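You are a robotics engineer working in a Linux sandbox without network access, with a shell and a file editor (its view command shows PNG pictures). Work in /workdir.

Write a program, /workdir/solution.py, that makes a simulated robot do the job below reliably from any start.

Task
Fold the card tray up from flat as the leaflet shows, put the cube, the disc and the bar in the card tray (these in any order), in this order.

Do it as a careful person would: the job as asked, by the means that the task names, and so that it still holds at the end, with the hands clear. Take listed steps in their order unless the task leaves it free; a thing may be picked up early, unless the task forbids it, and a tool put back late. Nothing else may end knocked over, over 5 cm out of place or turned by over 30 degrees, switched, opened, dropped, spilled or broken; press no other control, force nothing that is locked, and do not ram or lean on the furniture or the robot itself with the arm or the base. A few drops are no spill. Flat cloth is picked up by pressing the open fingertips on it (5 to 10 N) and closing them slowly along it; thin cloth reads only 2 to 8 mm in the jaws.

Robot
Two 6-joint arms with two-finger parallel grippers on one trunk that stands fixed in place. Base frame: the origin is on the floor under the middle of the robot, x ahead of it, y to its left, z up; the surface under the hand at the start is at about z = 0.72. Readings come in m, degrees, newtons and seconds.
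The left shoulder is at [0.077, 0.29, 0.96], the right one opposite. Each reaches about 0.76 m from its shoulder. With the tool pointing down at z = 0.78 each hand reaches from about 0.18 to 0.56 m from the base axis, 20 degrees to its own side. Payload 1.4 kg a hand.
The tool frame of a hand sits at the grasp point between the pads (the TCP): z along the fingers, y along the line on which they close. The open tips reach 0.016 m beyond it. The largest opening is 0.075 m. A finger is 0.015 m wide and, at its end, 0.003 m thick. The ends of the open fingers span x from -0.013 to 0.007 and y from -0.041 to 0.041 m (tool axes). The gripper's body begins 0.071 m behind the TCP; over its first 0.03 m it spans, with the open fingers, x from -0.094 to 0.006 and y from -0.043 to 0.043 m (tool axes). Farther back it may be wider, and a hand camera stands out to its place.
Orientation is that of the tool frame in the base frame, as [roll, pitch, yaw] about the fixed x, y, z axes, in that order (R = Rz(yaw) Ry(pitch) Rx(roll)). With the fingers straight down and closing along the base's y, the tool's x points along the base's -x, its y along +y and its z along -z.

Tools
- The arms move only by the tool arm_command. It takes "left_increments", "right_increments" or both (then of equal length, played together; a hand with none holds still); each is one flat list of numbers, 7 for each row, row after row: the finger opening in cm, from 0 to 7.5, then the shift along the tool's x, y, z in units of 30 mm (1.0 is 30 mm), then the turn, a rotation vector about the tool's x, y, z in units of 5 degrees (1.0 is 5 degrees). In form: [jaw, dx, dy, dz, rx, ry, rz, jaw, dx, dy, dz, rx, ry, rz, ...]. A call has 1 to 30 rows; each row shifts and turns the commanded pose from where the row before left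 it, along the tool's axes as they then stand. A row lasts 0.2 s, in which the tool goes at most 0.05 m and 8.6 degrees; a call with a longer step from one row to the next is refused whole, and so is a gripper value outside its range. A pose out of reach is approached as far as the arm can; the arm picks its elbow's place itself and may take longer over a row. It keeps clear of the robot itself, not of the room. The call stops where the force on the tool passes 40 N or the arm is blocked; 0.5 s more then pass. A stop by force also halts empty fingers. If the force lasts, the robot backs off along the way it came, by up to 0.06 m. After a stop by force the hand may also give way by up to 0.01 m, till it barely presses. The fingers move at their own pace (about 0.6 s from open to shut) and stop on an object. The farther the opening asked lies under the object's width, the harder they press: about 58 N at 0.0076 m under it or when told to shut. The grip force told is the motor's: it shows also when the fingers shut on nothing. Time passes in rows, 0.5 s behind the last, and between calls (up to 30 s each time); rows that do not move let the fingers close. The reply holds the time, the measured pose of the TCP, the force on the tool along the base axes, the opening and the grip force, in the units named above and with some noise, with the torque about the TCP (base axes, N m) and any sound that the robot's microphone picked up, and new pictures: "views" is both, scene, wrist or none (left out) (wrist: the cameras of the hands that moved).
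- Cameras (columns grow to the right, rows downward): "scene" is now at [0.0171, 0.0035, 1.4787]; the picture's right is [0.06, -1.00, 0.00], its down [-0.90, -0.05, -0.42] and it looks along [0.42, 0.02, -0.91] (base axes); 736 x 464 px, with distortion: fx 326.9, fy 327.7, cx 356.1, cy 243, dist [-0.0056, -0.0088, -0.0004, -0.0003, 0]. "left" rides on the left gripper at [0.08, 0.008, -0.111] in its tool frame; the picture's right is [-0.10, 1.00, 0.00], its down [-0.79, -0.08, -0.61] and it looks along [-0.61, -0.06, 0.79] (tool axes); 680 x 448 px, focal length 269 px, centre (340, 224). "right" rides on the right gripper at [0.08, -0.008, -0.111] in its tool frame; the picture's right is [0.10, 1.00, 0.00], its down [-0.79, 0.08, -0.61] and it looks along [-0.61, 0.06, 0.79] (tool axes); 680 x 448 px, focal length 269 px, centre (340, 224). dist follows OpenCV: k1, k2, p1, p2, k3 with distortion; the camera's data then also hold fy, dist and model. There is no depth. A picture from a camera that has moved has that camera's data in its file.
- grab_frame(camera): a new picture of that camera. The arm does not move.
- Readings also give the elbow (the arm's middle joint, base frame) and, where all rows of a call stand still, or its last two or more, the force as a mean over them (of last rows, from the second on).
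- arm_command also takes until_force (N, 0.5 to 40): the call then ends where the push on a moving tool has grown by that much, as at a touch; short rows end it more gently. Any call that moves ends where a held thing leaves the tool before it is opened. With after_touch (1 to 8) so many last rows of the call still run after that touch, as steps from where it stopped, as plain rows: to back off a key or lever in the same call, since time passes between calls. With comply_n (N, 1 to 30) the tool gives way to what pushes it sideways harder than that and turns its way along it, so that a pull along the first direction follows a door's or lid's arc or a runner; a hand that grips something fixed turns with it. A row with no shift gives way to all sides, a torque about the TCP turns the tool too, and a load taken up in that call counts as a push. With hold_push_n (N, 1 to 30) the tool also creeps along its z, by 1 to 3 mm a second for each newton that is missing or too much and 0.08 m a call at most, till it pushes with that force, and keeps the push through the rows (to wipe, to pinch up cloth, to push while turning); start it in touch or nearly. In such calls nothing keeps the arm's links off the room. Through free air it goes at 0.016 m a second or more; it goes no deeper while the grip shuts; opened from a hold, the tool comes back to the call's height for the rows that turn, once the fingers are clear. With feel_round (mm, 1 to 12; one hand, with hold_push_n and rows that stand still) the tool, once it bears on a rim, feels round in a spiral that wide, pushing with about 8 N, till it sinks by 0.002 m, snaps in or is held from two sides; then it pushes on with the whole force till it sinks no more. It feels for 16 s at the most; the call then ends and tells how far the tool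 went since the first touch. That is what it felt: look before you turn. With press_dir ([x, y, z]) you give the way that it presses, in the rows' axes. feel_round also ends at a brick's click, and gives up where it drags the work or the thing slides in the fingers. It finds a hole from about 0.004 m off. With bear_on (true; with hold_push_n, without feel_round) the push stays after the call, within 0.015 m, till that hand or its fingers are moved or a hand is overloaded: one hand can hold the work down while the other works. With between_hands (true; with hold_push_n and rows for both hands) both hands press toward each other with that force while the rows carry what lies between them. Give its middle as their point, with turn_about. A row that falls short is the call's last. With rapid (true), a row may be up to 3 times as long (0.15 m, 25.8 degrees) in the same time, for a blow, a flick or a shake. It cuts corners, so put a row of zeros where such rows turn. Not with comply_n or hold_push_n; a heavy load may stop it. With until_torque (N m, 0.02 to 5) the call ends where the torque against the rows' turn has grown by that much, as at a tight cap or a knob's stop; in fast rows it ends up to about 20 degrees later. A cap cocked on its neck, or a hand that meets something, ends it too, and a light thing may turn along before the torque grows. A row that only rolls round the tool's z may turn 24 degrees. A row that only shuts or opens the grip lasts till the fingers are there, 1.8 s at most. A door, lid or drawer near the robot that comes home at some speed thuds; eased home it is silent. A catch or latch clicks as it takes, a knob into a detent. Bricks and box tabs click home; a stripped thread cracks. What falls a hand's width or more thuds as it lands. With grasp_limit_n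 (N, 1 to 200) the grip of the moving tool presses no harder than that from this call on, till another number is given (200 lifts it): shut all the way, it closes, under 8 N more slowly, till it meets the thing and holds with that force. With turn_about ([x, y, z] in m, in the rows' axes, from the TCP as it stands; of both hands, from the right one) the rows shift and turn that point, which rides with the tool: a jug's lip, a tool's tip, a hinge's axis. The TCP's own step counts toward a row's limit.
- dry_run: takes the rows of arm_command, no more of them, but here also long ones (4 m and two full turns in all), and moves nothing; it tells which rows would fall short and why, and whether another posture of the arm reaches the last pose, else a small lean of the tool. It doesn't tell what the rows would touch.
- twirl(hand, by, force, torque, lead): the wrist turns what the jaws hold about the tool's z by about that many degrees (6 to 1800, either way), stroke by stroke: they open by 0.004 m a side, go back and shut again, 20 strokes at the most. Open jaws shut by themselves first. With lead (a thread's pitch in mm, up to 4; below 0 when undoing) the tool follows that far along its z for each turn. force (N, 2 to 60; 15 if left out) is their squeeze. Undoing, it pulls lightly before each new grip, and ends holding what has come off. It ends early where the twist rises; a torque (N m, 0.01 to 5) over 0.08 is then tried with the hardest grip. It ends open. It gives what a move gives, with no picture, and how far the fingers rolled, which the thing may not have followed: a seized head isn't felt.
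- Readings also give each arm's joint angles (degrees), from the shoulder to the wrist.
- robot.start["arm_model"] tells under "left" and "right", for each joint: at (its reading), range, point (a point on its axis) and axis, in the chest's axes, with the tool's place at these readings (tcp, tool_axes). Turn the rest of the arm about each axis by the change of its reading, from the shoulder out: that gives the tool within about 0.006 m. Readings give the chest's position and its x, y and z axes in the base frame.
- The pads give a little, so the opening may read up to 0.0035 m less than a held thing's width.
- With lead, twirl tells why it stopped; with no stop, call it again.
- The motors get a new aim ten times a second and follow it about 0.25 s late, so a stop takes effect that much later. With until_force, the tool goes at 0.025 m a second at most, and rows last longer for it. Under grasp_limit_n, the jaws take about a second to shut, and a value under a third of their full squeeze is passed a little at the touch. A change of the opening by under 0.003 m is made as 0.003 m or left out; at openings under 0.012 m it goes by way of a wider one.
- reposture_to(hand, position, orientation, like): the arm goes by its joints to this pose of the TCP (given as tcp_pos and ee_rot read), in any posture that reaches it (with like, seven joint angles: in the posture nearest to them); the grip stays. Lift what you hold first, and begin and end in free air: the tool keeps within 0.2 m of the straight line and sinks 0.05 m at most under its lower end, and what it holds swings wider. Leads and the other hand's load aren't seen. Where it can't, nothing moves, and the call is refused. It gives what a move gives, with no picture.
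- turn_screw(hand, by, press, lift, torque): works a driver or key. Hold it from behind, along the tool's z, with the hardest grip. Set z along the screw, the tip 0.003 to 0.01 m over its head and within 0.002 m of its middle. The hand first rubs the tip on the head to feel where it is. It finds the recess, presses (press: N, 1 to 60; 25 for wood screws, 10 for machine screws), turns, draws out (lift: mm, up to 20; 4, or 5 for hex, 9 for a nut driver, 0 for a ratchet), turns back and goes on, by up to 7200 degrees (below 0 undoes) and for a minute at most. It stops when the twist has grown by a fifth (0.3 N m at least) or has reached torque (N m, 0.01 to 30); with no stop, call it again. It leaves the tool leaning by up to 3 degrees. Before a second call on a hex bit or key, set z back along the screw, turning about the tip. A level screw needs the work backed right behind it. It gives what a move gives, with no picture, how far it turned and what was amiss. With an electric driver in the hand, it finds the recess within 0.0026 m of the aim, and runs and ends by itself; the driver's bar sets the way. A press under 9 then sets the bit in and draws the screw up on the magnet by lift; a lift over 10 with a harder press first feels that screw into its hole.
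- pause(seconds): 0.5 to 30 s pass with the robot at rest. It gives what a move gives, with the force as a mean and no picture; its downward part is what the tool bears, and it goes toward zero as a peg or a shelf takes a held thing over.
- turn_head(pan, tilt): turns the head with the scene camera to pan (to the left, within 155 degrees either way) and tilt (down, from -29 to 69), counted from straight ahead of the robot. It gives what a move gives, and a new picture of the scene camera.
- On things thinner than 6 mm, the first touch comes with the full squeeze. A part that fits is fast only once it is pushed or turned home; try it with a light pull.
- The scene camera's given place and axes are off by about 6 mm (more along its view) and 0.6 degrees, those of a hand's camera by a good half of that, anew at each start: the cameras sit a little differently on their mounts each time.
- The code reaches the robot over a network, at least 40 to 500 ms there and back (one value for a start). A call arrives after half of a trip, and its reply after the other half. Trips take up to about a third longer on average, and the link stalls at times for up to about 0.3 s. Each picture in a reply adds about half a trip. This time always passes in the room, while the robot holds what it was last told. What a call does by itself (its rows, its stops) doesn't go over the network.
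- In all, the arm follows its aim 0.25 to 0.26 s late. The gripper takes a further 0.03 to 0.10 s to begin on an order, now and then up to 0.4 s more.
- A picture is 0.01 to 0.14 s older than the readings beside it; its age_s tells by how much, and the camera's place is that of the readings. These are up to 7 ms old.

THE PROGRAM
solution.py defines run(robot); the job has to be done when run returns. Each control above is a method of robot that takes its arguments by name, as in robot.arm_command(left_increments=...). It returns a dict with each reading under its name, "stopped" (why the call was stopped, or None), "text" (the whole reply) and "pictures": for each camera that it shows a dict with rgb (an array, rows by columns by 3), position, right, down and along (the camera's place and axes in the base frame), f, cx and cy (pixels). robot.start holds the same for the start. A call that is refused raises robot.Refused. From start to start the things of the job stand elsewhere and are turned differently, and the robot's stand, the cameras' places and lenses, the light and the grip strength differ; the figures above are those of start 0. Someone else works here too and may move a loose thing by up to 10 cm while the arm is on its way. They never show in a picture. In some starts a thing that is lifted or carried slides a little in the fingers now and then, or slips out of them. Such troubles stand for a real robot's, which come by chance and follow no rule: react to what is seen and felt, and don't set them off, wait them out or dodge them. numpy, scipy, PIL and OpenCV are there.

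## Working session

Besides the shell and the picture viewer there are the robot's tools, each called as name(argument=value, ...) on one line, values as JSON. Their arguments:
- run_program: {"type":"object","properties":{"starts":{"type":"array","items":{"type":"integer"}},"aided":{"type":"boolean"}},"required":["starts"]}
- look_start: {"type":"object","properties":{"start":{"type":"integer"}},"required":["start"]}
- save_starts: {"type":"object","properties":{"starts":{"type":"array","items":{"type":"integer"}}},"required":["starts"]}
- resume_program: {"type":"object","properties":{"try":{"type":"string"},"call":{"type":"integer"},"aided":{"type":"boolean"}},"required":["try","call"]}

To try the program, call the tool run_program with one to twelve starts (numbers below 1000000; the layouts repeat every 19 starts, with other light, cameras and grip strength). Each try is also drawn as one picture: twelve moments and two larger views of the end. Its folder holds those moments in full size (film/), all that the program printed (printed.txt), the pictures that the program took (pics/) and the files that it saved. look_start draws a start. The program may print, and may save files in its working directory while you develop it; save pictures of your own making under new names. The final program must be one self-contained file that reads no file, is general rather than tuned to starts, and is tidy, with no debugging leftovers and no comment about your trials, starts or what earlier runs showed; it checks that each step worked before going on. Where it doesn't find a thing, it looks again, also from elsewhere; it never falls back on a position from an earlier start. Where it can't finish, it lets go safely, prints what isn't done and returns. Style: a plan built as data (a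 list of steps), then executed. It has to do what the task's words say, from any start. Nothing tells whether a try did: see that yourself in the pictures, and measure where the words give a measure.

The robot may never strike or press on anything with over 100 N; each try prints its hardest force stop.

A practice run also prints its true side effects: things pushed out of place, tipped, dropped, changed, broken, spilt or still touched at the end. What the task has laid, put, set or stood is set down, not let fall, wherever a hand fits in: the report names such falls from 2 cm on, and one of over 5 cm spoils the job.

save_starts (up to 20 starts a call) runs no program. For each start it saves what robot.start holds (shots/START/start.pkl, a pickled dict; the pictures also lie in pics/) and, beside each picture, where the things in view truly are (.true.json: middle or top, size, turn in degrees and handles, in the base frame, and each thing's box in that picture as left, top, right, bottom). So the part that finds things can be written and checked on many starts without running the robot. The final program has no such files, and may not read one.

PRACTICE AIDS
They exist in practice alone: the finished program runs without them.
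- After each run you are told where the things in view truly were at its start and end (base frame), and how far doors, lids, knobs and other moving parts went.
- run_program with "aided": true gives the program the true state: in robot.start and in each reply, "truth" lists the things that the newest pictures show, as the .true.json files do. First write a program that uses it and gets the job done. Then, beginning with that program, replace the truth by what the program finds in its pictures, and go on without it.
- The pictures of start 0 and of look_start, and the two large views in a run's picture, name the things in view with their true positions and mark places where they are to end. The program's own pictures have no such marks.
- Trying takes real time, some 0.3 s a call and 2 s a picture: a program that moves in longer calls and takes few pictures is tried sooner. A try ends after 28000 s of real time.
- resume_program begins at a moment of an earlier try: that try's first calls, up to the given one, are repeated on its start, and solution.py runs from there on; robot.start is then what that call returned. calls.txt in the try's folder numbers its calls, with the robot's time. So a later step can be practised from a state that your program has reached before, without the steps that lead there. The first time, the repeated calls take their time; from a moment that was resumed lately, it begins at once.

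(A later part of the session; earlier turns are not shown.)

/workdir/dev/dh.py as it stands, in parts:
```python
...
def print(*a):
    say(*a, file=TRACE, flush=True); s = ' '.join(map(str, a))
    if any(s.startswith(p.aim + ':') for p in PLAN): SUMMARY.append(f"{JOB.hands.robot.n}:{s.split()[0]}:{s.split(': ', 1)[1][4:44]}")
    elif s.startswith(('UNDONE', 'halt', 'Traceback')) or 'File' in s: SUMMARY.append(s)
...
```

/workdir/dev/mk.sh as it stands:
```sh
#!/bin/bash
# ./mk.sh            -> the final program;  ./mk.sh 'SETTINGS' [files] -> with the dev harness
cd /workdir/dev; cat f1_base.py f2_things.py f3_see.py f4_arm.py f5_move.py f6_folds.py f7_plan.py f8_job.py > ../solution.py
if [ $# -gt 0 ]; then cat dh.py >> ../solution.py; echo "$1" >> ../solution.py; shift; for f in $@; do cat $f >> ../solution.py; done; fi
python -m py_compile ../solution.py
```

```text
truly, parts that move: card tray front wall turns from 90 (shut) to 0 (open) degrees: 0 at the start, 0 to 143.8 on the way, 89.4 at the end; card tray left front ear turns from 90 (shut) to 0 (open) degrees: 0 at the start, -16.3 to 151.2 on the way, 89.5 at the end; card tray right front ear turns from 90 (shut) to 0 (open) degrees: 0 at the start, -16.3 to 152.2 on the way, 89.5 at the end; card tray left outer wall turns from 90 (shut) to 0 (open) degrees: 0 at the start, -0.1 to 90.5 on the way, 89.5 at the end; card tray right outer wall turns from 90 (shut) to 0 (open) degrees: 0 at the start, -0.1 to 90.5 on the way, 89.5 at the end; card tray left inner wall turns from 90 (shut) to 0 (open) degrees: 0 at the start, -0.1 to 110.4 on the way, 86.8 at the end; card tray left wall top turns from 90 (shut) to 0 (open) degrees: 0 at the start, 0 to 93.9 on the way, 92.5 at the end; card tray right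 wall top turns from 90 (shut) to 0 (open) degrees: 0 at the start, 0 to 93.9 on the way, 92.2 at the end
The tray is folded and holds the three parts.

start 117: the program ran to its end; ended at 1903 s after 670 calls; force stops 0; side effects: none; picture: runs/096_start117/film.png
truly, at the start (base frame, m): card tray middle [0.375, -0.205, 0.721], turned -137.0 degrees; cube middle [0.636, 0.042, 0.736], turned -165.0 degrees; card tray inside top [0.378, -0.208, 0.723], turned -137.0 degrees; disc middle [0.692, -0.086, 0.73], turned 39.0 degrees; bar middle [0.54, 0.105, 0.729], turned 127.0 degrees; card tray left front ear middle [0.404, -0.058, 0.721], turned to 0.0 degrees (shut 90.0, open 0.0); card tray right outer wall middle [0.284, -0.291, 0.721], turned to 0.0 degrees (shut 90.0, open 0.0); card tray front wall middle [0.315, -0.141, 0.721], turned to 0.0 degrees (shut 90.0, open 0.0); card tray right front ear middle [0.227, -0.226, 0.721], turned to 0.0 degrees (shut 90.0, open 0.0); card tray right wall top middle [0.262, -0.311, 0.721], turned to 0.0 degrees (shut 90.0, open 0.0); card tray right back ear middle [0.346, -0.352, 0.721], turned to 0.0 degrees (shut 90.0, open 0.0); card tray right inner wall middle [0.241, -0.331, 0.721], turned to 0.0 degrees (shut 90.0, open 0.0); card tray back wall middle [0.436, -0.269, 0.721], turned to 0.0 degrees (shut 90.0, open 0.0); card tray left wall top middle [0.488, -0.099, 0.721], turned to 0.0 degrees (shut 90.0, open 0.0); card tray left outer wall middle [0.466, -0.119, 0.721], turned to 0.0 degrees (shut 90.0, open 0.0); card tray left inner wall middle [0.509, -0.079, 0.721], turned to 0.0 degrees (shut 90.0, open 0.0)
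truly, at the end (base frame, m): card tray middle [0.476, -0.085, 0.721], turned 86.0 degrees; cube middle [0.479, -0.038, 0.739], turned -169.0 degrees; card tray inside top [0.472, -0.085, 0.723], turned 86.0 degrees; disc middle [0.469, -0.141, 0.733], turned 30.0 degrees; bar middle [0.474, -0.086, 0.732], turned 66.0 degrees; black air hose middle [0.147, -0.491, 0.724]; black hose plug middle [0.049, -0.393, 0.727], turned -135.0 degrees; red air hose middle [0.114, -0.524, 0.724]; red hose plug middle [0.009, -0.419, 0.727], turned -135.0 degrees; black hose plug middle [0.245, -0.589, 0.727], turned 45.0 degrees; yellow air hose middle [0.081, -0.557, 0.724]; yellow hose plug middle [-0.024, -0.452, 0.727], turned -135.0 degrees; red hose plug middle [0.219, -0.629, 0.727], turned 45.0 degrees; card tray left back ear middle [0.435, -0.177, 0.747], turned to 89.5 degrees (shut 90.0, open 0.0); card tray left wall top middle [0.469, -0.18, 0.774], turned to 92.3 degrees (shut 90.0, open 0.0); yellow hose plug middle [0.186, -0.662, 0.727], turned 45.0 degrees
truly, parts that move: card tray left front ear turns from 90 (shut) to 0 (open) degrees: 0 at the start, -19.5 to 153.4 on the way, 89.5 at the end; card tray right outer wall turns from 90 (shut) to 0 (open) degrees: 0 at the start, -0.1 to 90.5 on the way, 89.5 at the end; card tray front wall turns from 90 (shut) to 0 (open) degrees: 0 at the start, 0 to 145 on the way, 89.4 at the end; card tray right front ear turns from 90 (shut) to 0 (open) degrees: 0 at the start, -19.5 to 152.6 on the way, 89.5 at the end; card tray right wall top turns from 90 (shut) to 0 (open) degrees: 0 at the start, -0.1 to 93.8 on the way, 92.3 at the end; card tray right back ear turns from 90 (shut) to 0 (open) degrees: 0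 at the start, -20.5 to 152.9 on the way, 89.5 at the end; card tray right inner wall turns from 90 (shut) to 0 (open) degrees: 0 at the start, 0 to 112.3 on the way, 86.9 at the end; card tray back wall turns from 90 (shut) to 0 (open) degrees: 0 at the start, 0 to 145.4 on the way, 89.3 at the end
put the disc in the tray: the tray is not where it was
The tray is folded and holds the three parts.

start 118: the program ran to its end; ended at 1682 s after 568 calls; force stops 0; side effects: none; picture: runs/096_start118/film.png
truly, at the start (base frame, m): card tray middle [0.345, -0.142, 0.721], turned -100.0 degrees; cube middle [0.575, 0.168, 0.736], turned -15.0 degrees; card tray inside top [0.349, -0.143, 0.723], turned -100.0 degrees; disc middle [0.558, 0.042, 0.73], turned 167.0 degrees; bar middle [0.501, 0.132, 0.729], turned 168.0 degrees; card tray front wall middle [0.258, -0.126, 0.721], turned to 0.0 degrees (shut 90.0, open 0.0); card tray left inner wall middle [0.377, 0.039, 0.721], turned to 0.0 degrees (shut 90.0, open 0.0); card tray left front ear middle [0.281, -0.006, 0.721], turned to 0.0 degrees (shut 90.0, open 0.0); card tray right front ear middle [0.238, -0.247, 0.721], turned to 0.0 degrees (shut 90.0, open 0.0); card tray left wall top middle [0.372, 0.011, 0.721], turned to 0.0 degrees (shut 90.0, open 0.0); card tray right outer wall middle [0.323, -0.265, 0.721], turned to 0.0 degrees (shut 90.0, open 0.0); card tray back wall middle [0.432, -0.157, 0.721], turned to 0.0 degrees (shut 90.0, open 0.0); card tray left outer wall middle [0.367, -0.019, 0.721], turned to 0.0 degrees (shut 90.0, open 0.0); card tray right wall top middle [0.318, -0.294, 0.721], turned to 0.0 degrees (shut 90.0, open 0.0); card tray right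 back ear middle [0.409, -0.277, 0.721], turned to 0.0 degrees (shut 90.0, open 0.0); card tray right inner wall middle [0.313, -0.323, 0.721], turned to 0.0 degrees (shut 90.0, open 0.0)
truly, at the end (base frame, m): card tray middle [0.371, -0.115, 0.721], turned 80.0 degrees; cube middle [0.359, -0.158, 0.739], turned -84.0 degrees; card tray inside top [0.367, -0.114, 0.723], turned 80.0 degrees; disc middle [0.375, -0.063, 0.733], turned 147.0 degrees; bar middle [0.376, -0.114, 0.732], turned 96.0 degrees; card tray left wall top middle [0.355, -0.209, 0.774], turned to 92.6 degrees (shut 90.0, open 0.0); card tray left back ear middle [0.322, -0.203, 0.746], turned to 89.5 degrees (shut 90.0, open 0.0); black air hose middle [0.076, -0.491, 0.724]; card tray left outer wall middle [0.355, -0.212, 0.748], turned to 89.5 degrees (shut 90.0, open 0.0); card tray left inner wall middle [0.356, -0.205, 0.748], turned to 86.6 degrees (shut 90.0, open 0.0); black hose plug middle [0.174, -0.589, 0.727], turned 45.0 degrees; card tray left front ear middle [0.389, -0.214, 0.747], turned to 89.5 degrees (shut 90.0, open 0.0); red air hose middle [0.043, -0.524, 0.724]; red hose plug middle [0.148, -0.629, 0.727], turned 45.0 degrees; yellow air hose middle [0.01, -0.557, 0.724]; card tray back wall middle [0.311, -0.104, 0.748], turned to 90.6 degrees (shut 90.0, open 0.0)
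truly, parts that move: card tray front wall turns from 90 (shut) to 0 (open) degrees: 0 at the start, 0 to 143.9 on the way, 89.4 at the end; card tray left inner wall turns from 90 (shut) to 0 (open) degrees: 0 at the start, 0 to 107.3 on the way, 86.6 at the end; card tray left front ear turns from 90 (shut) to 0 (open) degrees: 0 at the start, -16.6 to 152 on the way, 89.5 at the end; card tray right front ear turns from 90 (shut) to 0 (open) degrees: 0 at the start, -16.6 to 152.1 on the way, 89.5 at the end; card tray left wall top turns from 90 (shut) to 0 (open) degrees: 0 at the start, 0 to 93.9 on the way, 92.6 at the end; card tray right outer wall turns from 90 (shut) to 0 (open) degrees: 0 at the start, -0.2 to 90.5 on the way, 89.5 at the end; card tray back wall turns from 90 (shut) to 0 (open) degrees: 0 at the start, 0 to 145.5 on the way, 90.6 at the end; card tray left outer wall turns from 90 (shut) to 0 (open) degrees: 0 at the start, -1.4 to 90.5 on the way, 89.5 at the end
The tray is folded and holds the three parts.

start 119: the program ran to its end; ended at 1627 s after 548 calls; force stops 0; side effects: none; picture: runs/096_start119/film.png
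truly, at the start (base frame, m): card tray middle [0.341, -0.108, 0.721], turned -114.0 degrees; cube middle [0.679, -0.058, 0.736], turned -138.0 degrees; card tray inside top [0.345, -0.11, 0.723], turned -114.0 degrees; disc middle [0.563, 0.054, 0.73], turned 159.0 degrees; bar middle [0.652, 0.169, 0.729], turned 110.0 degrees; card tray left front ear middle [0.313, 0.039, 0.721], turned to 0.0 degrees (shut 90.0, open 0.0); card tray left inner wall middle [0.417, 0.059, 0.721], turned to 0.0 degrees (shut 90.0, open 0.0); card tray left wall top middle [0.405, 0.033, 0.721], turned to 0.0 degrees (shut 90.0, open 0.0); card tray left outer wall middle [0.393, 0.005, 0.721], turned to 0.0 degrees (shut 90.0, open 0.0); card tray front wall middle [0.261, -0.072, 0.721], turned to 0.0 degrees (shut 90.0, open 0.0); card tray right outer wall middle [0.289, -0.222, 0.721], turned to 0.0 degrees (shut 90.0, open 0.0); card tray back wall middle [0.421, -0.145, 0.721], turned to 0.0 degrees (shut 90.0, open 0.0); card tray right front ear middle [0.212, -0.184, 0.721], turned to 0.0 degrees (shut 90.0, open 0.0); card tray left back ear middle [0.471, -0.033, 0.721], turned to 0.0 degrees (shut 90.0, open 0.0); card tray right wall top middle [0.277, -0.249, 0.721], turned to 0.0 degrees (shut 90.0, open 0.0); card tray right back ear middle [0.37, -0.255, 0.721], turned to 0.0 degrees (shut 90.0, open 0.0)
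truly, at the end (base frame, m): card tray middle [0.389, -0.016, 0.721], turned 97.0 degrees; cube middle [0.396, -0.065, 0.739], turned 147.0 degrees; card tray inside top [0.385, -0.016, 0.723], turned 97.0 degrees; disc middle [0.382, 0.039, 0.733], turned 162.0 degrees; bar middle [0.392, -0.018, 0.732], turned 96.0 degrees; black hose plug middle [0.174, -0.518, 0.727], turned 45.0 degrees; black air hose middle [0.076, -0.421, 0.724]; red hose plug middle [0.148, -0.558, 0.727], turned 45.0 degrees; red air hose middle [0.043, -0.453, 0.724]; card tray right wall top middle [0.377, 0.079, 0.774], turned to 91.5 degrees (shut 90.0, open 0.0); card tray right back ear middle [0.343, 0.074, 0.747], turned to 89.5 degrees (shut 90.0, open 0.0); card tray right outer wall middle [0.377, 0.082, 0.748], turned to 89.5 degrees (shut 90.0, open 0.0); card tray right inner wall middle [0.378, 0.075, 0.748], turned to 87.8 degrees (shut 90.0, open 0.0); yellow hose plug middle [0.115, -0.591, 0.727], turned 45.0 degrees; yellow air hose middle [0.01, -0.486, 0.724]; leaflet middle [0.532, -0.327, 0.853], turned -140.0 degrees
truly, parts that move: card tray left front ear turns from 90 (shut) to 0 (open) degrees: 0 at the start, -19.5 to 151.3 on the way, 89.5 at the end; card tray left inner wall turns from 90 (shut) to 0 (open) degrees: 0 at the start, 0 to 109 on the way, 86.8 at the end; card tray left wall top turns from 90 (shut) to 0 (open) degrees: 0 at the start, 0 to 93.9 on the way, 92.5 at the end; card tray left outer wall turns from 90 (shut) to 0 (open) degrees: 0 at the start, -0.1 to 90.5 on the way, 89.5 at the end; card tray front wall turns from 90 (shut) to 0 (open) degrees: 0 at the start, 0 to 145 on the way, 89.4 at the end; card tray right outer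 wall turns from 90 (shut) to 0 (open) degrees: 0 at the start, -0.1 to 90.5 on the way, 89.5 at the end; card tray back wall turns from 90 (shut) to 0 (open) degrees: 0 at the start, 0 to 144.9 on the way, 89.6 at the end; card tray right front ear turns from 90 (shut) to 0 (open) degrees: 0 at the start, -19.5 to 152.7 on the way, 89.5 at the end
The tray is folded and holds the three parts.

start 120: the program ran to its end; ended at 1436 s after 487 calls; force stops 0; side effects: none; picture: runs/096_start120/film.png
truly, at the start (base frame, m): card tray middle [0.404, -0.052, 0.721], turned -149.0 degrees; cube middle [0.55, 0.197, 0.736], turned -84.0 degrees; card tray inside top [0.406, -0.055, 0.723], turned -149.0 degrees; disc middle [0.613, 0.104, 0.73], turned 138.0 degrees; bar middle [0.645, 0.204, 0.729], turned 64.0 degrees; card tray right wall top middle [0.271, -0.131, 0.721], turned to 0.0 degrees (shut 90.0, open 0.0); card tray right outer wall middle [0.297, -0.116, 0.721], turned to 0.0 degrees (shut 90.0, open 0.0); card tray right inner wall middle [0.246, -0.146, 0.721], turned to 0.0 degrees (shut 90.0, open 0.0); card tray right front ear middle [0.255, -0.04, 0.721], turned to 0.0 degrees (shut 90.0, open 0.0); card tray right back ear middle [0.344, -0.189, 0.721], turned to 0.0 degrees (shut 90.0, open 0.0); card tray front wall middle [0.359, 0.024, 0.721], turned to 0.0 degrees (shut 90.0, open 0.0); card tray back wall middle [0.449, -0.127, 0.721], turned to 0.0 degrees (shut 90.0, open 0.0); card tray left front ear middle [0.465, 0.085, 0.721], turned to 0.0 degrees (shut 90.0, open 0.0); card tray left outer wall middle [0.512, 0.012, 0.721], turned to 0.0 degrees (shut 90.0, open 0.0); card tray left back ear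 middle [0.553, -0.064, 0.721], turned to 0.0 degrees (shut 90.0, open 0.0); card tray left wall top middle [0.537, 0.028, 0.721], turned to 0.0 degrees (shut 90.0, open 0.0)
truly, at the end (base frame, m): card tray middle [0.395, -0.036, 0.721], turned 82.0 degrees; cube middle [0.382, -0.088, 0.739], turned -52.0 degrees; card tray inside top [0.391, -0.035, 0.723], turned 82.0 degrees; disc middle [0.402, 0.009, 0.733], turned 158.0 degrees; bar middle [0.398, -0.041, 0.732], turned 68.0 degrees; black hose plug middle [0.21, -0.483, 0.727], turned 45.0 degrees; black air hose middle [0.111, -0.385, 0.724]; red hose plug middle [0.183, -0.523, 0.727], turned 45.0 degrees; red air hose middle [0.078, -0.418, 0.724]; yellow hose plug middle [0.15, -0.556, 0.727], turned 45.0 degrees; yellow air hose middle [0.046, -0.451, 0.724]; card tray right wall top middle [0.407, 0.059, 0.774], turned to 91.9 degrees (shut 90.0, open 0.0); card tray left wall top middle [0.382, -0.13, 0.774], turned to 93.0 degrees (shut 90.0, open 0.0); card tray left back ear middle [0.348, -0.126, 0.747], turned to 89.5 degrees (shut 90.0, open 0.0); card tray right outer wall middle [0.407, 0.062, 0.748], turned to 89.5 degrees (shut 90.0, open 0.0); card tray right inner wall middle [0.407, 0.055, 0.748], turned to 87.3 degrees (shut 90.0, open 0.0)
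truly, parts that move: card tray right wall top turns from 90 (shut) to 0 (open) degrees: 0 at the start, 0 to 93.5 on the way, 91.9 at the end; card tray right outer wall turns from 90 (shut) to 0 (open) degrees: 0 at the start, -0.1 to 90.5 on the way, 89.5 at the end; card tray right inner wall turns from 90 (shut) to 0 (open) degrees: 0 at the start, 0 to 110.8 on the way, 87.3 at the end; card tray right front ear turns from 90 (shut) to 0 (open) degrees: 0 at the start, -19.8 to 152.2 on the way, 89.5 at the end; card tray right back ear turns from 90 (shut) to 0 (open) degrees: 0 at the start, -18.1 to 151.1 on the way, 89.5 at the end; card tray front wall turns from 90 (shut) to 0 (open) degrees: 0 at the start, 0 to 145.1 on the way, 89.4 at the end; card tray back wall turns from 90 (shut) to 0 (open) degrees: 0 at the start, 0 to 144.4 on the way, 90 at the end; card tray left front ear turns from 90 (shut) to 0 (open) degrees: 0 at the start, -19.8 to 151.7 on the way, 89.5 at the end
The tray is folded and holds the three parts.

start 121: the program ran to its end; ended at 1443 s after 511 calls; force stops 0; side effects: none; picture: runs/096_start121/film.png
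truly, at the start (base frame, m): card tray middle [0.304, -0.135, 0.721], turned -102.0 degrees; cube middle [0.416, 0.141, 0.736], turned -155.0 degrees; card tray inside top [0.308, -0.136, 0.723], turned -102.0 degrees; disc middle [0.509, 0.099, 0.73], turned 11.0 degrees; bar middle [0.584, 0.133, 0.729], turned 64.0 degrees; card tray back wall middle [0.391, -0.153, 0.721], turned to 0.0 degrees (shut 90.0, open 0.0); card tray right back ear middle [0.364, -0.272, 0.721], turned to 0.0 degrees (shut 90.0, open 0.0); card tray right outer wall middle [0.279, -0.257, 0.721], turned to 0.0 degrees (shut 90.0, open 0.0); card tray left back ear middle [0.415, -0.034, 0.721], turned to 0.0 degrees (shut 90.0, open 0.0); card tray right wall top middle [0.272, -0.287, 0.721], turned to 0.0 degrees (shut 90.0, open 0.0); card tray front wall middle [0.218, -0.117, 0.721], turned to 0.0 degrees (shut 90.0, open 0.0); card tray left outer wall middle [0.33, -0.013, 0.721], turned to 0.0 degrees (shut 90.0, open 0.0); card tray right inner wall middle [0.266, -0.315, 0.721], turned to 0.0 degrees (shut 90.0, open 0.0); card tray right front ear middle [0.194, -0.237, 0.721], turned to 0.0 degrees (shut 90.0, open 0.0); card tray left inner wall middle [0.343, 0.045, 0.721], turned to 0.0 degrees (shut 90.0, open 0.0); card tray left wall top middle [0.337, 0.016, 0.721], turned to 0.0 degrees (shut 90.0, open 0.0)
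truly, at the end (base frame, m): card tray middle [0.346, -0.153, 0.721], turned 101.0 degrees; cube middle [0.353, -0.203, 0.739], turned -109.0 degrees; card tray inside top [0.342, -0.154, 0.723], turned 101.0 degrees; disc middle [0.336, -0.101, 0.733], turned 8.0 degrees; bar middle [0.348, -0.154, 0.732], turned 86.0 degrees; card tray left wall top middle [0.364, -0.247, 0.774], turned to 93.4 degrees (shut 90.0, open 0.0); card tray left back ear middle [0.33, -0.253, 0.747], turned to 89.5 degrees (shut 90.0, open 0.0); card tray left outer wall middle [0.365, -0.25, 0.748], turned to 89.5 degrees (shut 90.0, open 0.0); card tray left inner wall middle [0.363, -0.243, 0.748], turned to 85.9 degrees (shut 90.0, open 0.0); black hose plug middle [0.174, -0.518, 0.727], turned 45.0 degrees; black air hose middle [0.076, -0.421, 0.724]; card tray back wall middle [0.286, -0.165, 0.748], turned to 89.4 degrees (shut 90.0, open 0.0); card tray left front ear middle [0.398, -0.24, 0.747], turned to 89.5 degrees (shut 90.0, open 0.0); red hose plug middle [0.148, -0.558, 0.727], turned 45.0 degrees; red air hose middle [0.043, -0.453, 0.724]; black hose plug middle [-0.022, -0.322, 0.727], turned -135.0 degrees
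truly, parts that move: card tray back wall turns from 90 (shut) to 0 (open) degrees: 0 at the start, 0 to 145.1 on the way, 89.4 at the end; card tray right back ear turns from 90 (shut) to 0 (open) degrees: 0 at the start, -19.8 to 151.4 on the way, 89.5 at the end; card tray right outer wall turns from 90 (shut) to 0 (open) degrees: 0 at the start, -0.1 to 90.5 on the way, 89.5 at the end; card tray left back ear turns from 90 (shut) to 0 (open) degrees: 0 at the start, -19.8 to 152.9 on the way, 89.5 at the end; card tray right wall top turns from 90 (shut) to 0 (open) degrees: 0 at the start, -0.1 to 93.9 on the way, 92.3 at the end; card tray front wall turns from 90 (shut) to 0 (open) degrees: 0 at the start, 0 to 144.2 on the way, 89.4 at the end; card tray left outer wall turns from 90 (shut) to 0 (open) degrees: 0 at the start, -0.1 to 90.5 on the way, 89.5 at the end; card tray right inner wall turns from 90 (shut) to 0 (open) degrees: 0 at the start, -0.1 to 109.8 on the way, 86.9 at the end
The tray is folded and holds the three parts.

start 122: the program ran to its end; ended at 1338 s after 454 calls; force stops 0; side effects: none; picture: runs/096_start122/film.png
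truly, at the start (base frame, m): card tray middle [0.332, -0.21, 0.721], turned -168.0 degrees; cube middle [0.449, -0.019, 0.736], turned -158.0 degrees; card tray inside top [0.333, -0.214, 0.723], turned -168.0 degrees; disc middle [0.633, -0.083, 0.73], turned -103.0 degrees; bar middle [0.725, -0.117, 0.729], turned 109.0 degrees; card tray back wall middle [0.35, -0.296, 0.721], turned to 0.0 degrees (shut 90.0, open 0.0); card tray right back ear middle [0.231, -0.32, 0.721], turned to 0.0 degrees (shut 90.0, open 0.0); card tray right outer wall middle [0.21, -0.235, 0.721], turned to 0.0 degrees (shut 90.0, open 0.0); card tray front wall middle [0.314, -0.123, 0.721], turned to 0.0 degrees (shut 90.0, open 0.0); card tray left back ear middle [0.469, -0.269, 0.721], turned to 0.0 degrees (shut 90.0, open 0.0); card tray left outer wall middle [0.454, -0.184, 0.721], turned to 0.0 degrees (shut 90.0, open 0.0); card tray right wall top middle [0.181, -0.242, 0.721], turned to 0.0 degrees (shut 90.0, open 0.0); card tray left wall top middle [0.484, -0.178, 0.721], turned to 0.0 degrees (shut 90.0, open 0.0); card tray right front ear middle [0.195, -0.15, 0.721], turned to 0.0 degrees (shut 90.0, open 0.0); card tray right inner wall middle [0.152, -0.248, 0.721], turned to 0.0 degrees (shut 90.0, open 0.0); card tray left front ear middle [0.434, -0.1, 0.721], turned to 0.0 degrees (shut 90.0, open 0.0)
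truly, at the end (base frame, m): card tray middle [0.377, -0.202, 0.721], turned 102.0 degrees; cube middle [0.366, -0.159, 0.739], turned -169.0 degrees; card tray inside top [0.373, -0.202, 0.723], turned 102.0 degrees; disc middle [0.385, -0.249, 0.733], turned -141.0 degrees; bar middle [0.375, -0.205, 0.732], turned 101.0 degrees; card tray left back ear middle [0.362, -0.302, 0.747], turned to 89.5 degrees (shut 90.0, open 0.0); card tray left wall top middle [0.396, -0.295, 0.774], turned to 92.9 degrees (shut 90.0, open 0.0); card tray back wall middle [0.316, -0.214, 0.748], turned to 89.5 degrees (shut 90.0, open 0.0); card tray left outer wall middle [0.397, -0.298, 0.748], turned to 89.5 degrees (shut 90.0, open 0.0); card tray left inner wall middle [0.395, -0.291, 0.748], turned to 86.3 degrees (shut 90.0, open 0.0); black air hose middle [0.111, -0.527, 0.724]; card tray left front ear middle [0.43, -0.288, 0.747], turned to 89.5 degrees (shut 90.0, open 0.0); red air hose middle [0.078, -0.559, 0.724]; black hose plug middle [0.21, -0.624, 0.727], turned 45.0 degrees; card tray right wall top middle [0.357, -0.108, 0.774], turned to 92.3 degrees (shut 90.0, open 0.0); card tray front wall middle [0.437, -0.189, 0.748], turned to 89.4 degrees (shut 90.0, open 0.0)
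truly, parts that move: card tray back wall turns from 90 (shut) to 0 (open) degrees: 0 at the start, 0 to 145.4 on the way, 89.5 at the end; card tray right back ear turns from 90 (shut) to 0 (open) degrees: 0 at the start, -20.6 to 151.6 on the way, 89.5 at the end; card tray right outer wall turns from 90 (shut) to 0 (open) degrees: 0 at the start, -0.9 to 90.5 on the way, 89.5 at the end; card tray front wall turns from 90 (shut) to 0 (open) degrees: 0 at the start, 0 to 145.7 on the way, 89.4 at the end; card tray left back ear turns from 90 (shut) to 0 (open) degrees: 0 at the start, -20.6 to 151.6 on the way, 89.5 at the end; card tray left outer wall turns from 90 (shut) to 0 (open) degrees: 0 at the start, -1.1 to 90.4 on the way, 89.5 at the end; card tray right wall top turns from 90 (shut) to 0 (open) degrees: 0 at the start, 0 to 93.9 on the way, 92.3 at the end; card tray left wall top turns from 90 (shut) to 0 (open) degrees: 0 at the start, -0.1 to 94.3 on the way, 92.9 at the end
The tray is folded and holds the three parts.

start 123: the program ran to its end; ended at 1901 s after 661 calls; force stops 3, the hardest at 40 N; side effects: none; picture: runs/096_start123/film.png
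truly, at the start (base frame, m): card tray middle [0.442, -0.201, 0.721], turned -99.0 degrees; cube middle [0.531, 0.044, 0.736], turned 74.0 degrees; card tray inside top [0.446, -0.202, 0.723], turned -99.0 degrees; disc middle [0.392, 0.056, 0.73], turned -127.0 degrees; bar middle [0.65, -0.151, 0.729], turned 107.0 degrees; card tray front wall middle [0.355, -0.187, 0.721], turned to 0.0 degrees (shut 90.0, open 0.0); card tray left front ear middle [0.377, -0.067, 0.721], turned to 0.0 degrees (shut 90.0, open 0.0); card tray right front ear middle [0.337, -0.308, 0.721], turned to 0.0 degrees (shut 90.0, open 0.0); card tray left outer wall middle [0.463, -0.078, 0.721], turned to 0.0 degrees (shut 90.0, open 0.0); card tray left inner wall middle [0.472, -0.019, 0.721], turned to 0.0 degrees (shut 90.0, open 0.0); card tray right outer wall middle [0.422, -0.325, 0.721], turned to 0.0 degrees (shut 90.0, open 0.0); card tray left wall top middle [0.468, -0.048, 0.721], turned to 0.0 degrees (shut 90.0, open 0.0); card tray right wall top middle [0.417, -0.354, 0.721], turned to 0.0 degrees (shut 90.0, open 0.0); card tray back wall middle [0.529, -0.215, 0.721], turned to 0.0 degrees (shut 90.0, open 0.0); card tray right inner wall middle [0.413, -0.383, 0.721], turned to 0.0 degrees (shut 90.0, open 0.0); card tray left back ear middle [0.548, -0.095, 0.721], turned to 0.0 degrees (shut 90.0, open 0.0)
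truly, at the end (base frame, m): card tray middle [0.358, -0.141, 0.721], turned 118.0 degrees; cube middle [0.381, -0.175, 0.739], turned 89.0 degrees; card tray inside top [0.355, -0.143, 0.723], turned 118.0 degrees; disc middle [0.348, -0.092, 0.733], turned -125.0 degrees; bar middle [0.359, -0.141, 0.732], turned 103.0 degrees; card tray left wall top middle [0.404, -0.225, 0.774], turned to 93.1 degrees (shut 90.0, open 0.0); card tray back wall middle [0.304, -0.17, 0.748], turned to 90.5 degrees (shut 90.0, open 0.0); card tray left outer wall middle [0.405, -0.228, 0.748], turned to 89.5 degrees (shut 90.0, open 0.0); card tray left inner wall middle [0.402, -0.222, 0.748], turned to 86.1 degrees (shut 90.0, open 0.0); black air hose middle [0.04, -0.527, 0.724]; card tray left front ear middle [0.434, -0.208, 0.747], turned to 89.5 degrees (shut 90.0, open 0.0); black hose plug middle [0.139, -0.624, 0.727], turned 45.0 degrees; black hose plug middle [-0.057, -0.428, 0.727], turned -135.0 degrees; leaflet middle [0.551, -0.474, 0.853], turned -145.0 degrees; red air hose middle [0.008, -0.559, 0.724]; card tray right wall top middle [0.313, -0.057, 0.774], turned to 92.1 degrees (shut 90.0, open 0.0)
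truly, parts that move: card tray front wall turns from 90 (shut) to 0 (open) degrees: 0 at the start, 0 to 145.6 on the way, 89.4 at the end; card tray left front ear turns from 90 (shut) to 0 (open) degrees: 0 at the start, -21.1 to 152 on the way, 89.5 at the end; card tray right front ear turns from 90 (shut) to 0 (open) degrees: 0 at the start, -21.1 to 152.5 on the way, 89.5 at the end; card tray left outer wall turns from 90 (shut) to 0 (open) degrees: 0 at the start, -0.1 to 90.5 on the way, 89.5 at the end; card tray left inner wall turns from 90 (shut) to 0 (open) degrees: 0 at the start, 0 to 109.1 on the way, 86.1 at the end; card tray right outer wall turns from 90 (shut) to 0 (open) degrees: 0 at the start, -0.1 to 90.5 on the way, 89.5 at the end; card tray left wall top turns from 90 (shut) to 0 (open) degrees: 0 at the start, 0 to 94.5 on the way, 93.1 at the end; card tray right wall top turns from 90 (shut) to 0 (open) degrees: 0 at the start, -0.1 to 93.6 on the way, 92.1 at the end
stand the long walls up: the right arm was held up: stopped in row 1 (right hand): the force on the tool passed its limit at 40 N (the readings are from after the stop); the commanded pose is now the measured one
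stand the long walls up: the right arm was held up: stopped in row 1 (right hand): the force on the tool passed its limit at 40 N (the readings are from after the stop); the commanded pose is now the measured one
stand the long walls up: the right arm was held up: stopped in row 1 (right hand): the force on the tool passed its limit at 40 N (the readings are from after the stop); the commanded pose is now the measured one
The tray is folded and holds the three parts.

start 124: the program ran to its end; ended at 1832 s after 637 calls; force stops 1, the hardest at 40 N; side effects: none; picture: runs/096_start124/film.png
truly, at the start (base frame, m): card tray middle [0.384, -0.102, 0.721], turned -132.0 degrees; cube middle [0.686, -0.085, 0.736], turned 31.0 degrees; card tray inside top [0.387, -0.105, 0.723], turned -132.0 degrees; disc middle [0.667, 0.176, 0.73], turned -100.0 degrees; bar middle [0.578, 0.118, 0.729], turned -167.0 degrees; card tray front wall middle [0.319, -0.043, 0.721], turned to 0.0 degrees (shut 90.0, open 0.0); card tray right front ear middle [0.238, -0.135, 0.721], turned to 0.0 degrees (shut 90.0, open 0.0); card tray right outer wall middle [0.3, -0.195, 0.721], turned to 0.0 degrees (shut 90.0, open 0.0); card tray right wall top middle [0.28, -0.217, 0.721], turned to 0.0 degrees (shut 90.0, open 0.0); card tray right inner wall middle [0.261, -0.239, 0.721], turned to 0.0 degrees (shut 90.0, open 0.0); card tray back wall middle [0.45, -0.161, 0.721], turned to 0.0 degrees (shut 90.0, open 0.0); card tray right back ear middle [0.367, -0.251, 0.721], turned to 0.0 degrees (shut 90.0, open 0.0); card tray left front ear middle [0.402, 0.047, 0.721], turned to 0.0 degrees (shut 90.0, open 0.0); card tray left outer wall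 middle [0.468, -0.009, 0.721], turned to 0.0 degrees (shut 90.0, open 0.0); card tray left wall top middle [0.488, 0.013, 0.721], turned to 0.0 degrees (shut 90.0, open 0.0); card tray left back ear middle [0.53, -0.07, 0.721], turned to 0.0 degrees (shut 90.0, open 0.0)
truly, at the end (base frame, m): card tray middle [0.386, -0.185, 0.721], turned 78.0 degrees; cube middle [0.365, -0.247, 0.739], turned 67.0 degrees; card tray inside top [0.382, -0.184, 0.723], turned 78.0 degrees; disc middle [0.395, -0.137, 0.733], turned -114.0 degrees; bar middle [0.383, -0.186, 0.732], turned -117.0 degrees; card tray left wall top middle [0.366, -0.278, 0.774], turned to 92.6 degrees (shut 90.0, open 0.0); black air hose middle [0.182, -0.456, 0.724]; card tray left outer wall middle [0.365, -0.281, 0.748], turned to 89.5 degrees (shut 90.0, open 0.0); card tray left inner wall middle [0.367, -0.274, 0.748], turned to 86.7 degrees (shut 90.0, open 0.0); red air hose middle [0.149, -0.489, 0.724]; yellow air hose middle [0.116, -0.521, 0.724]; black hose plug middle [0.28, -0.553, 0.727], turned 45.0 degrees; card tray back wall middle [0.326, -0.172, 0.748], turned to 90.5 degrees (shut 90.0, open 0.0); red hose plug middle [0.254, -0.594, 0.727], turned 45.0 degrees; yellow hose plug middle [0.221, -0.627, 0.727], turned 45.0 degrees; card tray front wall middle [0.446, -0.197, 0.748], turned to 89.4 degrees (shut 90.0, open 0.0)
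truly, parts that move: card tray front wall turns from 90 (shut) to 0 (open) degrees: 0 at the start, 0 to 145.1 on the way, 89.4 at the end; card tray right front ear turns from 90 (shut) to 0 (open) degrees: 0 at the start, -19.7 to 152.3 on the way, 89.5 at the end; card tray right outer wall turns from 90 (shut) to 0 (open) degrees: 0 at the start, -0.1 to 90.5 on the way, 89.5 at the end; card tray right wall top turns from 90 (shut) to 0 (open) degrees: 0 at the start, -0.1 to 93.9 on the way, 92.3 at the end; card tray right inner wall turns from 90 (shut) to 0 (open) degrees: 0 at the start, 0 to 111.5 on the way, 87 at the end; card tray back wall turns from 90 (shut) to 0 (open) degrees: 0 at the start, 0 to 145.7 on the way, 90.5 at the end; card tray right back ear turns from 90 (shut) to 0 (open) degrees: 0 at the start, -21.4 to 152.3 on the way, 89.5 at the end; card tray left front ear turns from 90 (shut) to 0 (open) degrees: 0 at the start, -19.7 to 151.8 on the way, 89.5 at the end
stand the long walls up: the right arm was held up: stopped in row 1 (right hand): the force on the tool passed its limit at 40 N (the readings are from after the stop); the commanded pose is now the measured one
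The tray is folded and holds the three parts.

start 125: the program ran to its end; ended at 1835 s after 563 calls; force stops 0; side effects: none; picture: runs/096_start125/film.png
truly, at the start (base frame, m): card tray middle [0.292, -0.041, 0.721], turned -131.0 degrees; cube middle [0.522, 0.078, 0.736], turned 147.0 degrees; card tray inside top [0.295, -0.044, 0.723], turned -131.0 degrees; disc middle [0.678, 0.117, 0.73], turned 105.0 degrees; bar middle [0.479, 0.189, 0.729], turned -76.0 degrees; card tray front wall middle [0.226, 0.017, 0.721], turned to 0.0 degrees (shut 90.0, open 0.0); card tray left front ear middle [0.308, 0.108, 0.721], turned to 0.0 degrees (shut 90.0, open 0.0); card tray right outer wall middle [0.209, -0.135, 0.721], turned to 0.0 degrees (shut 90.0, open 0.0); card tray back wall middle [0.358, -0.1, 0.721], turned to 0.0 degrees (shut 90.0, open 0.0); card tray left inner wall middle [0.414, 0.097, 0.721], turned to 0.0 degrees (shut 90.0, open 0.0); card tray left wall top middle [0.394, 0.075, 0.721], turned to 0.0 degrees (shut 90.0, open 0.0); card tray right front ear middle [0.146, -0.075, 0.721], turned to 0.0 degrees (shut 90.0, open 0.0); card tray right wall top middle [0.19, -0.157, 0.721], turned to 0.0 degrees (shut 90.0, open 0.0); card tray right back ear middle [0.276, -0.19, 0.721], turned to 0.0 degrees (shut 90.0, open 0.0); card tray left outer wall middle [0.375, 0.053, 0.721], turned to 0.0 degrees (shut 90.0, open 0.0); card tray right inner wall middle [0.17, -0.179, 0.721], turned to 0.0 degrees (shut 90.0, open 0.0)
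truly, at the end (base frame, m): card tray middle [0.434, -0.056, 0.721], turned 62.0 degrees; cube middle [0.409, -0.095, 0.739], turned 152.0 degrees; card tray inside top [0.431, -0.054, 0.723], turned 62.0 degrees; disc middle [0.454, -0.01, 0.733], turned 106.0 degrees; bar middle [0.434, -0.057, 0.732], turned -103.0 degrees; black hose plug middle [0.174, -0.518, 0.727], turned 45.0 degrees; black air hose middle [0.076, -0.421, 0.724]; red hose plug middle [0.148, -0.558, 0.727], turned 45.0 degrees; red air hose middle [0.043, -0.453, 0.724]; yellow hose plug middle [0.115, -0.591, 0.727], turned 45.0 degrees; yellow air hose middle [0.01, -0.486, 0.724]; card tray left wall top middle [0.39, -0.14, 0.774], turned to 92.4 degrees (shut 90.0, open 0.0); card tray left outer wall middle [0.389, -0.143, 0.748], turned to 89.5 degrees (shut 90.0, open 0.0); card tray left inner wall middle [0.392, -0.137, 0.748], turned to 86.8 degrees (shut 90.0, open 0.0); card tray right wall top middle [0.479, 0.028, 0.774], turned to 92.5 degrees (shut 90.0, open 0.0); card tray back wall middle [0.38, -0.027, 0.748], turned to 89.4 degrees (shut 90.0, open 0.0)
truly, parts that move: card tray front wall turns from 90 (shut) to 0 (open) degrees: 0 at the start, 0 to 144.7 on the way, 89.6 at the end; card tray left front ear turns from 90 (shut) to 0 (open) degrees: 0 at the start, -18.8 to 152.8 on the way, 89.5 at the end; card tray right outer wall turns from 90 (shut) to 0 (open) degrees: 0 at the start, -0.1 to 90.5 on the way, 89.5 at the end; card tray back wall turns from 90 (shut) to 0 (open) degrees: 0 at the start, 0 to 145.6 on the way, 89.4 at the end; card tray left inner wall turns from 90 (shut) to 0 (open) degrees: 0 at the start, 0 to 109.9 on the way, 86.8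 at the end; card tray left wall top turns from 90 (shut) to 0 (open) degrees: 0 at the start, 0 to 93.9 on the way, 92.4 at the end; card tray right front ear turns from 90 (shut) to 0 (open) degrees: 0 at the start, -18.8 to 150.7 on the way, 89.5 at the end; card tray right wall top turns from 90 (shut) to 0 (open) degrees: 0 at the start, -0.1 to 93.9 on the way, 92.5 at the end
The tray is folded and holds the three parts.
```

```bash
cd /workdir/dev; ./mk.sh 'FIRST=0; UNTIL=6; ACTS=42'
```

```text
(no output)
```

run_program(starts=[114], aided=true)

```text
start 114: the program ran to its end; ended at 1363 s after 456 calls; force stops 0; side effects: none; picture: runs/097_start114/film.png
truly, at the start (base frame, m): card tray middle [0.326, -0.109, 0.721], turned -165.0 degrees; cube middle [0.438, 0.164, 0.736], turned 66.0 degrees; card tray inside top [0.327, -0.113, 0.723], turned -165.0 degrees; disc middle [0.531, 0.146, 0.73], turned 163.0 degrees; bar middle [0.557, 0.08, 0.729], turned 145.0 degrees; card tray right outer wall middle [0.205, -0.141, 0.721], turned to 0.0 degrees (shut 90.0, open 0.0); card tray front wall middle [0.303, -0.024, 0.721], turned to 0.0 degrees (shut 90.0, open 0.0); card tray right front ear middle [0.185, -0.057, 0.721], turned to 0.0 degrees (shut 90.0, open 0.0); card tray right wall top middle [0.176, -0.149, 0.721], turned to 0.0 degrees (shut 90.0, open 0.0); card tray right inner wall middle [0.148, -0.157, 0.721], turned to 0.0 degrees (shut 90.0, open 0.0); card tray right back ear middle [0.23, -0.224, 0.721], turned to 0.0 degrees (shut 90.0, open 0.0); card tray back wall middle [0.348, -0.194, 0.721], turned to 0.0 degrees (shut 90.0, open 0.0); card tray left front ear middle [0.421, 0.006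, 0.721], turned to 0.0 degrees (shut 90.0, open 0.0); card tray left outer wall middle [0.446, -0.077, 0.721], turned to 0.0 degrees (shut 90.0, open 0.0); card tray left wall top middle [0.475, -0.069, 0.721], turned to 0.0 degrees (shut 90.0, open 0.0); card tray left back ear middle [0.466, -0.162, 0.721], turned to 0.0 degrees (shut 90.0, open 0.0)
truly, at the end (base frame, m): card tray middle [0.351, -0.102, 0.721], turned 84.0 degrees; cube middle [0.438, 0.164, 0.736], turned 66.0 degrees; card tray inside top [0.347, -0.102, 0.723], turned 84.0 degrees; disc middle [0.531, 0.146, 0.73], turned 163.0 degrees; bar middle [0.557, 0.08, 0.729], turned 145.0 degrees; black hose plug middle [0.174, -0.518, 0.727], turned 45.0 degrees; black air hose middle [0.076, -0.421, 0.724]; card tray left wall top middle [0.342, -0.197, 0.774], turned to 92.6 degrees (shut 90.0, open 0.0); card tray left back ear middle [0.307, -0.193, 0.747], turned to 89.5 degrees (shut 90.0, open 0.0); card tray left outer wall middle [0.341, -0.2, 0.748], turned to 89.5 degrees (shut 90.0, open 0.0); red hose plug middle [0.148, -0.558, 0.727], turned 45.0 degrees; card tray left inner wall middle [0.342, -0.193, 0.748], turned to 86.6 degrees (shut 90.0, open 0.0); red air hose middle [0.043, -0.453, 0.724]; card tray left front ear middle [0.376, -0.2, 0.747], turned to 89.5 degrees (shut 90.0, open 0.0); yellow hose plug middle [0.115, -0.591, 0.727], turned 45.0 degrees; yellow air hose middle [0.01, -0.486, 0.724]
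truly, parts that move: card tray right outer wall turns from 90 (shut) to 0 (open) degrees: 0 at the start, -0.1 to 90.5 on the way, 89.5 at the end; card tray front wall turns from 90 (shut) to 0 (open) degrees: 0 at the start, 0 to 145 on the way, 89.4 at the end; card tray right front ear turns from 90 (shut) to 0 (open) degrees: 0 at the start, -19.6 to 150.8 on the way, 89.5 at the end; card tray right wall top turns from 90 (shut) to 0 (open) degrees: 0 at the start, -0.1 to 93.9 on the way, 92.3 at the end; card tray right inner wall turns from 90 (shut) to 0 (open) degrees: 0 at the start, 0 to 111.9 on the way, 87 at the end; card tray right back ear turns from 90 (shut) to 0 (open) degrees: 0 at the start, -19.2 to 153.6 on the way, 89.5 at the end; card tray back wall turns from 90 (shut) to 0 (open) degrees: 0 at the start, 0 to 144.9 on the way, 89.5 at the end; card tray left front ear turns from 90 (shut) to 0 (open) degrees: 0 at the start, -19.6 to 151.8 on the way, 89.5 at the end
UNDONE [] clicks {('locked', 1): 2, ('locked', -1): 2} calls 456 t 1363
```

```bash
cd /workdir/runs/096_start114; ls; ls pics | grep -c png; cat printed.txt | cut -c1-150; sed -n 1,3p calls.txt | cut -c1-300; grep -n -i "stop\|left the" calls.txt | cut -c1-260 | head; cut -c1-200 ../097_start114/trace.txt | grep -v '^ ' | head -30
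```

```text
calls.txt
film
film.png
pics
printed.txt
solution.py
167
swing the ears in: the right arm was held up: stopped in row 21 (right hand): the held thing left the tool; the commanded pose is now the measured one
swing the ears in: the right hand does not hold what it should
swing the ears in: the right hand does not hold what it should
swing the ears in: the right hand does not hold what it should
swing the ears in: the right arm was held up: stopped in row 8 (right hand): the force on the tool passed its limit at 47 N (the readings are from aft
swing the ears in: the right arm was held up: stopped in row 8 (right hand): the force on the tool passed its limit at 64 N (the readings are from aft
Not done: roll the ends over and lock their tabs; put the bar in the tray; put the disc in the tray; put the cube in the tray; see that all three lie 
1 2.5 s arm_command
2 4.9 s arm_command
3 7.1 s arm_command
6 t12 find q1.00 (0.312,-0.104,-165) err [-14.2   4.8] -0 disc [-16.6   2.2]-2 cube [-15.2   0.5]-5 bar [-16.1   3.1]-1
42 t85 learn q1.00 (0.326,-0.107,-165) err [-0.4  2.1] 0 disc [-1.9  1.9]-0 cube [-3.3 -1. ]-7 bar [-2.5  3.1]1
67 t160 stand r10@44 q1.00 (0.328,-0.111,-165) err [1.6 1.4] 0 w+ 19/13 
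96 t238 stand r11@69 q1.00 (0.328,-0.114,-164) err [1.8 1.7] 1 w+ 28/29 
117 t290 stand r10@98 q0.99 (0.329,-0.120,-165) err [1.8 2.5] -0 w+ 72/72 
142 t366 stand r10@119 q0.99 (0.325,-0.117,-165) err [-0.8  1.9] 1 w- 14/14 
170 t447 stand r11@144 q0.98 (0.324,-0.111,-165) err [-0.9  2. ] 1 w- 27/27 
180 t479 stand r11@172 q0.96 (0.371,-0.042,134) err [-0.5  2.7] 0 
202 t531 stand l10@182 q0.98 (0.373,-0.038,134) err [-1.5  2.5] 0 w- 73/72 
216 t594 crease l11@204 q0.97 (0.373,-0.043,134) err [-0.3  1.8] -0 w+ 87/86 e-+ -6/-8 e++ -7/-8 
228 t652 crease l11@218 q0.92 (0.375,-0.036,133) err [0.5 2.7] 0 w- 86/87 w+ 69/70 e-- -4/-8 e+- -7/-8 
241 t681 crease r7@230 q0.99 (0.371,-0.038,133) err [-0.3  2.1] -0 w+ 88/86 e-- -7/-8 
264 t766 swing l2@243 r13@248 q0.97 (0.370,-0.037,133) err [-1.9  2.9] 0 e-+ 90/90 
275 t800 swing r11@266 q0.99 (0.328,-0.103,63) err [-0.1  3.1] -0 
297 t886 swing r2@277 l13@282 q0.97 (0.327,-0.102,63) err [0.1 2.5] 0 e++ 90/92 
317 t971 swing r2@299 l13@304 q0.96 (0.327,-0.101,63) err [0.2 2. ] 0 e-- -10/-8 e+- 90/90 
337 t1046 swing l2@319 r13@324 q1.00 (0.327,-0.102,63) err [-0.1  2.3] 0 e-- 90/90 
351 t1082 roll l12@339 q0.97 (0.333,-0.103,64) err [0.2 2.5] -0 w+ 85/85 o+ 18/17 
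363 t1114 roll l12@353 q1.00 (0.334,-0.104,64) err [-1.3  2.1] 0 o+ 30/29 
400 t1208 roll r2@365 l41@372 q1.00 (0.336,-0.102,64) err [-0.2  2.5] -0 w- 90/88 w+ 90/88 e-+ 90/87 o+ 90/89 t+ 90/92 i+ 90/87 
414 t1242 roll r12@402 q0.96 (0.334,-0.101,63) err [0.5 2.7] 0 o- 30/29 
427 t1282 roll l9@416 q1.00 (0.347,-0.098,83) err [0.  2.7] 0 
456 t1363 roll l2@429 r41@435 q0.99 (0.351,-0.099,85) err [0.1 2.6] 1 e-+ 90/90 o- 90/90 t- 90/93 i- 90/87 
UNDONE [] clicks {('locked', 1): 2, ('locked', -1): 2}
```

View /workdir/runs/096_start114/film.png

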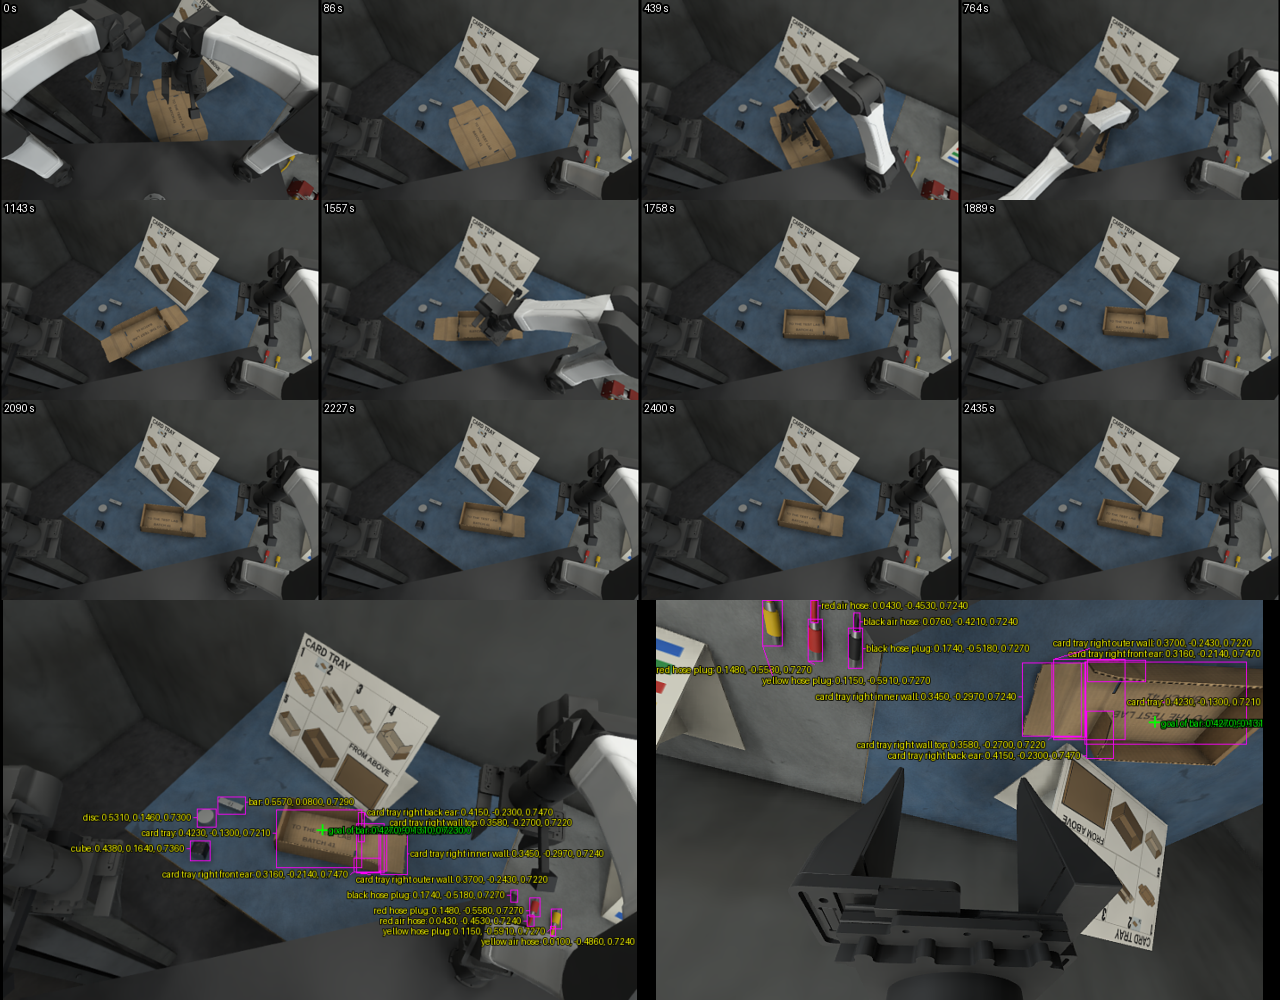

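```bash
cd /workdir/runs/096_start114; python - <<'E'
import glob,cv2,numpy as np,json,re
F=sorted(glob.glob('pics/*.png'),key=lambda f:int(f.split('/')[-1].split('_')[0]))
print(' '.join(f.split('/')[-1][:-4].replace('_scene','s').replace('_left','l').replace('_right','r') for f in F))
S=[f for f in F if 'scene' in f][8:32]
ims=[]
for f in S:
    im=cv2.imread(f)[130:400,200:520]; im=np.clip(im*1.5,0,255).astype(np.uint8); cv2.putText(im,f.split('/')[-1][:3],(4,16),0,0.55,(0,255,255),1); ims.append(cv2.resize(im,None,fx=0.8,fy=0.8,interpolation=cv2.INTER_AREA))
cv2.imwrite('/workdir/dev/o1.png',np.vstack([np.hstack(ims[i:i+6]) for i in range(0,24,6)]))
E
```

```text
000s 000l 000r 006s 007s 008s 011r 013r 016r 018r 021r 023r 026r 028r 033l 035l 038l 041l 043l 046l 048l 051l 054s 057r 082r 085s 087r 114r 116s 118r 139r 141s 143r 169r 171s 173r 199r 201s 203r 211r 213s 215l 228l 230s 232l 244l 246s 248l 258l 260s 262l 271l 273s 275l 287l 289s 291l 301l 303s 305l 323r 325s 327r 338r 341s 343r 351r 353s 355l 371r 373s 375l 394r 397s 399l 417r 419s 421l 439r 441s 443l 460r 462s 464l 479r 481s 483l 505r 507s 509r 519r 521s 523l 544r 546s 548l 557l 559s 561l 569l 571s 573r 603l 605s 607r 614r 616s 618r 625r 627s 629r 637r 639s 641r 649r 651s 653r 660r 662s 664r 671r 673s 675r 682r 684s 686r 693r 695s 697r 706r 708s 710r 718r 720s 722r 729r 731s 733r 740r 742s 744r 751r 753s 755r 762r 764s 766r 774r 776s 778r 785r 787s 789r 796r 798s 800r 807r 809s 811r 818r 820s 822r 830r 832s 834r 842r 844s
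```

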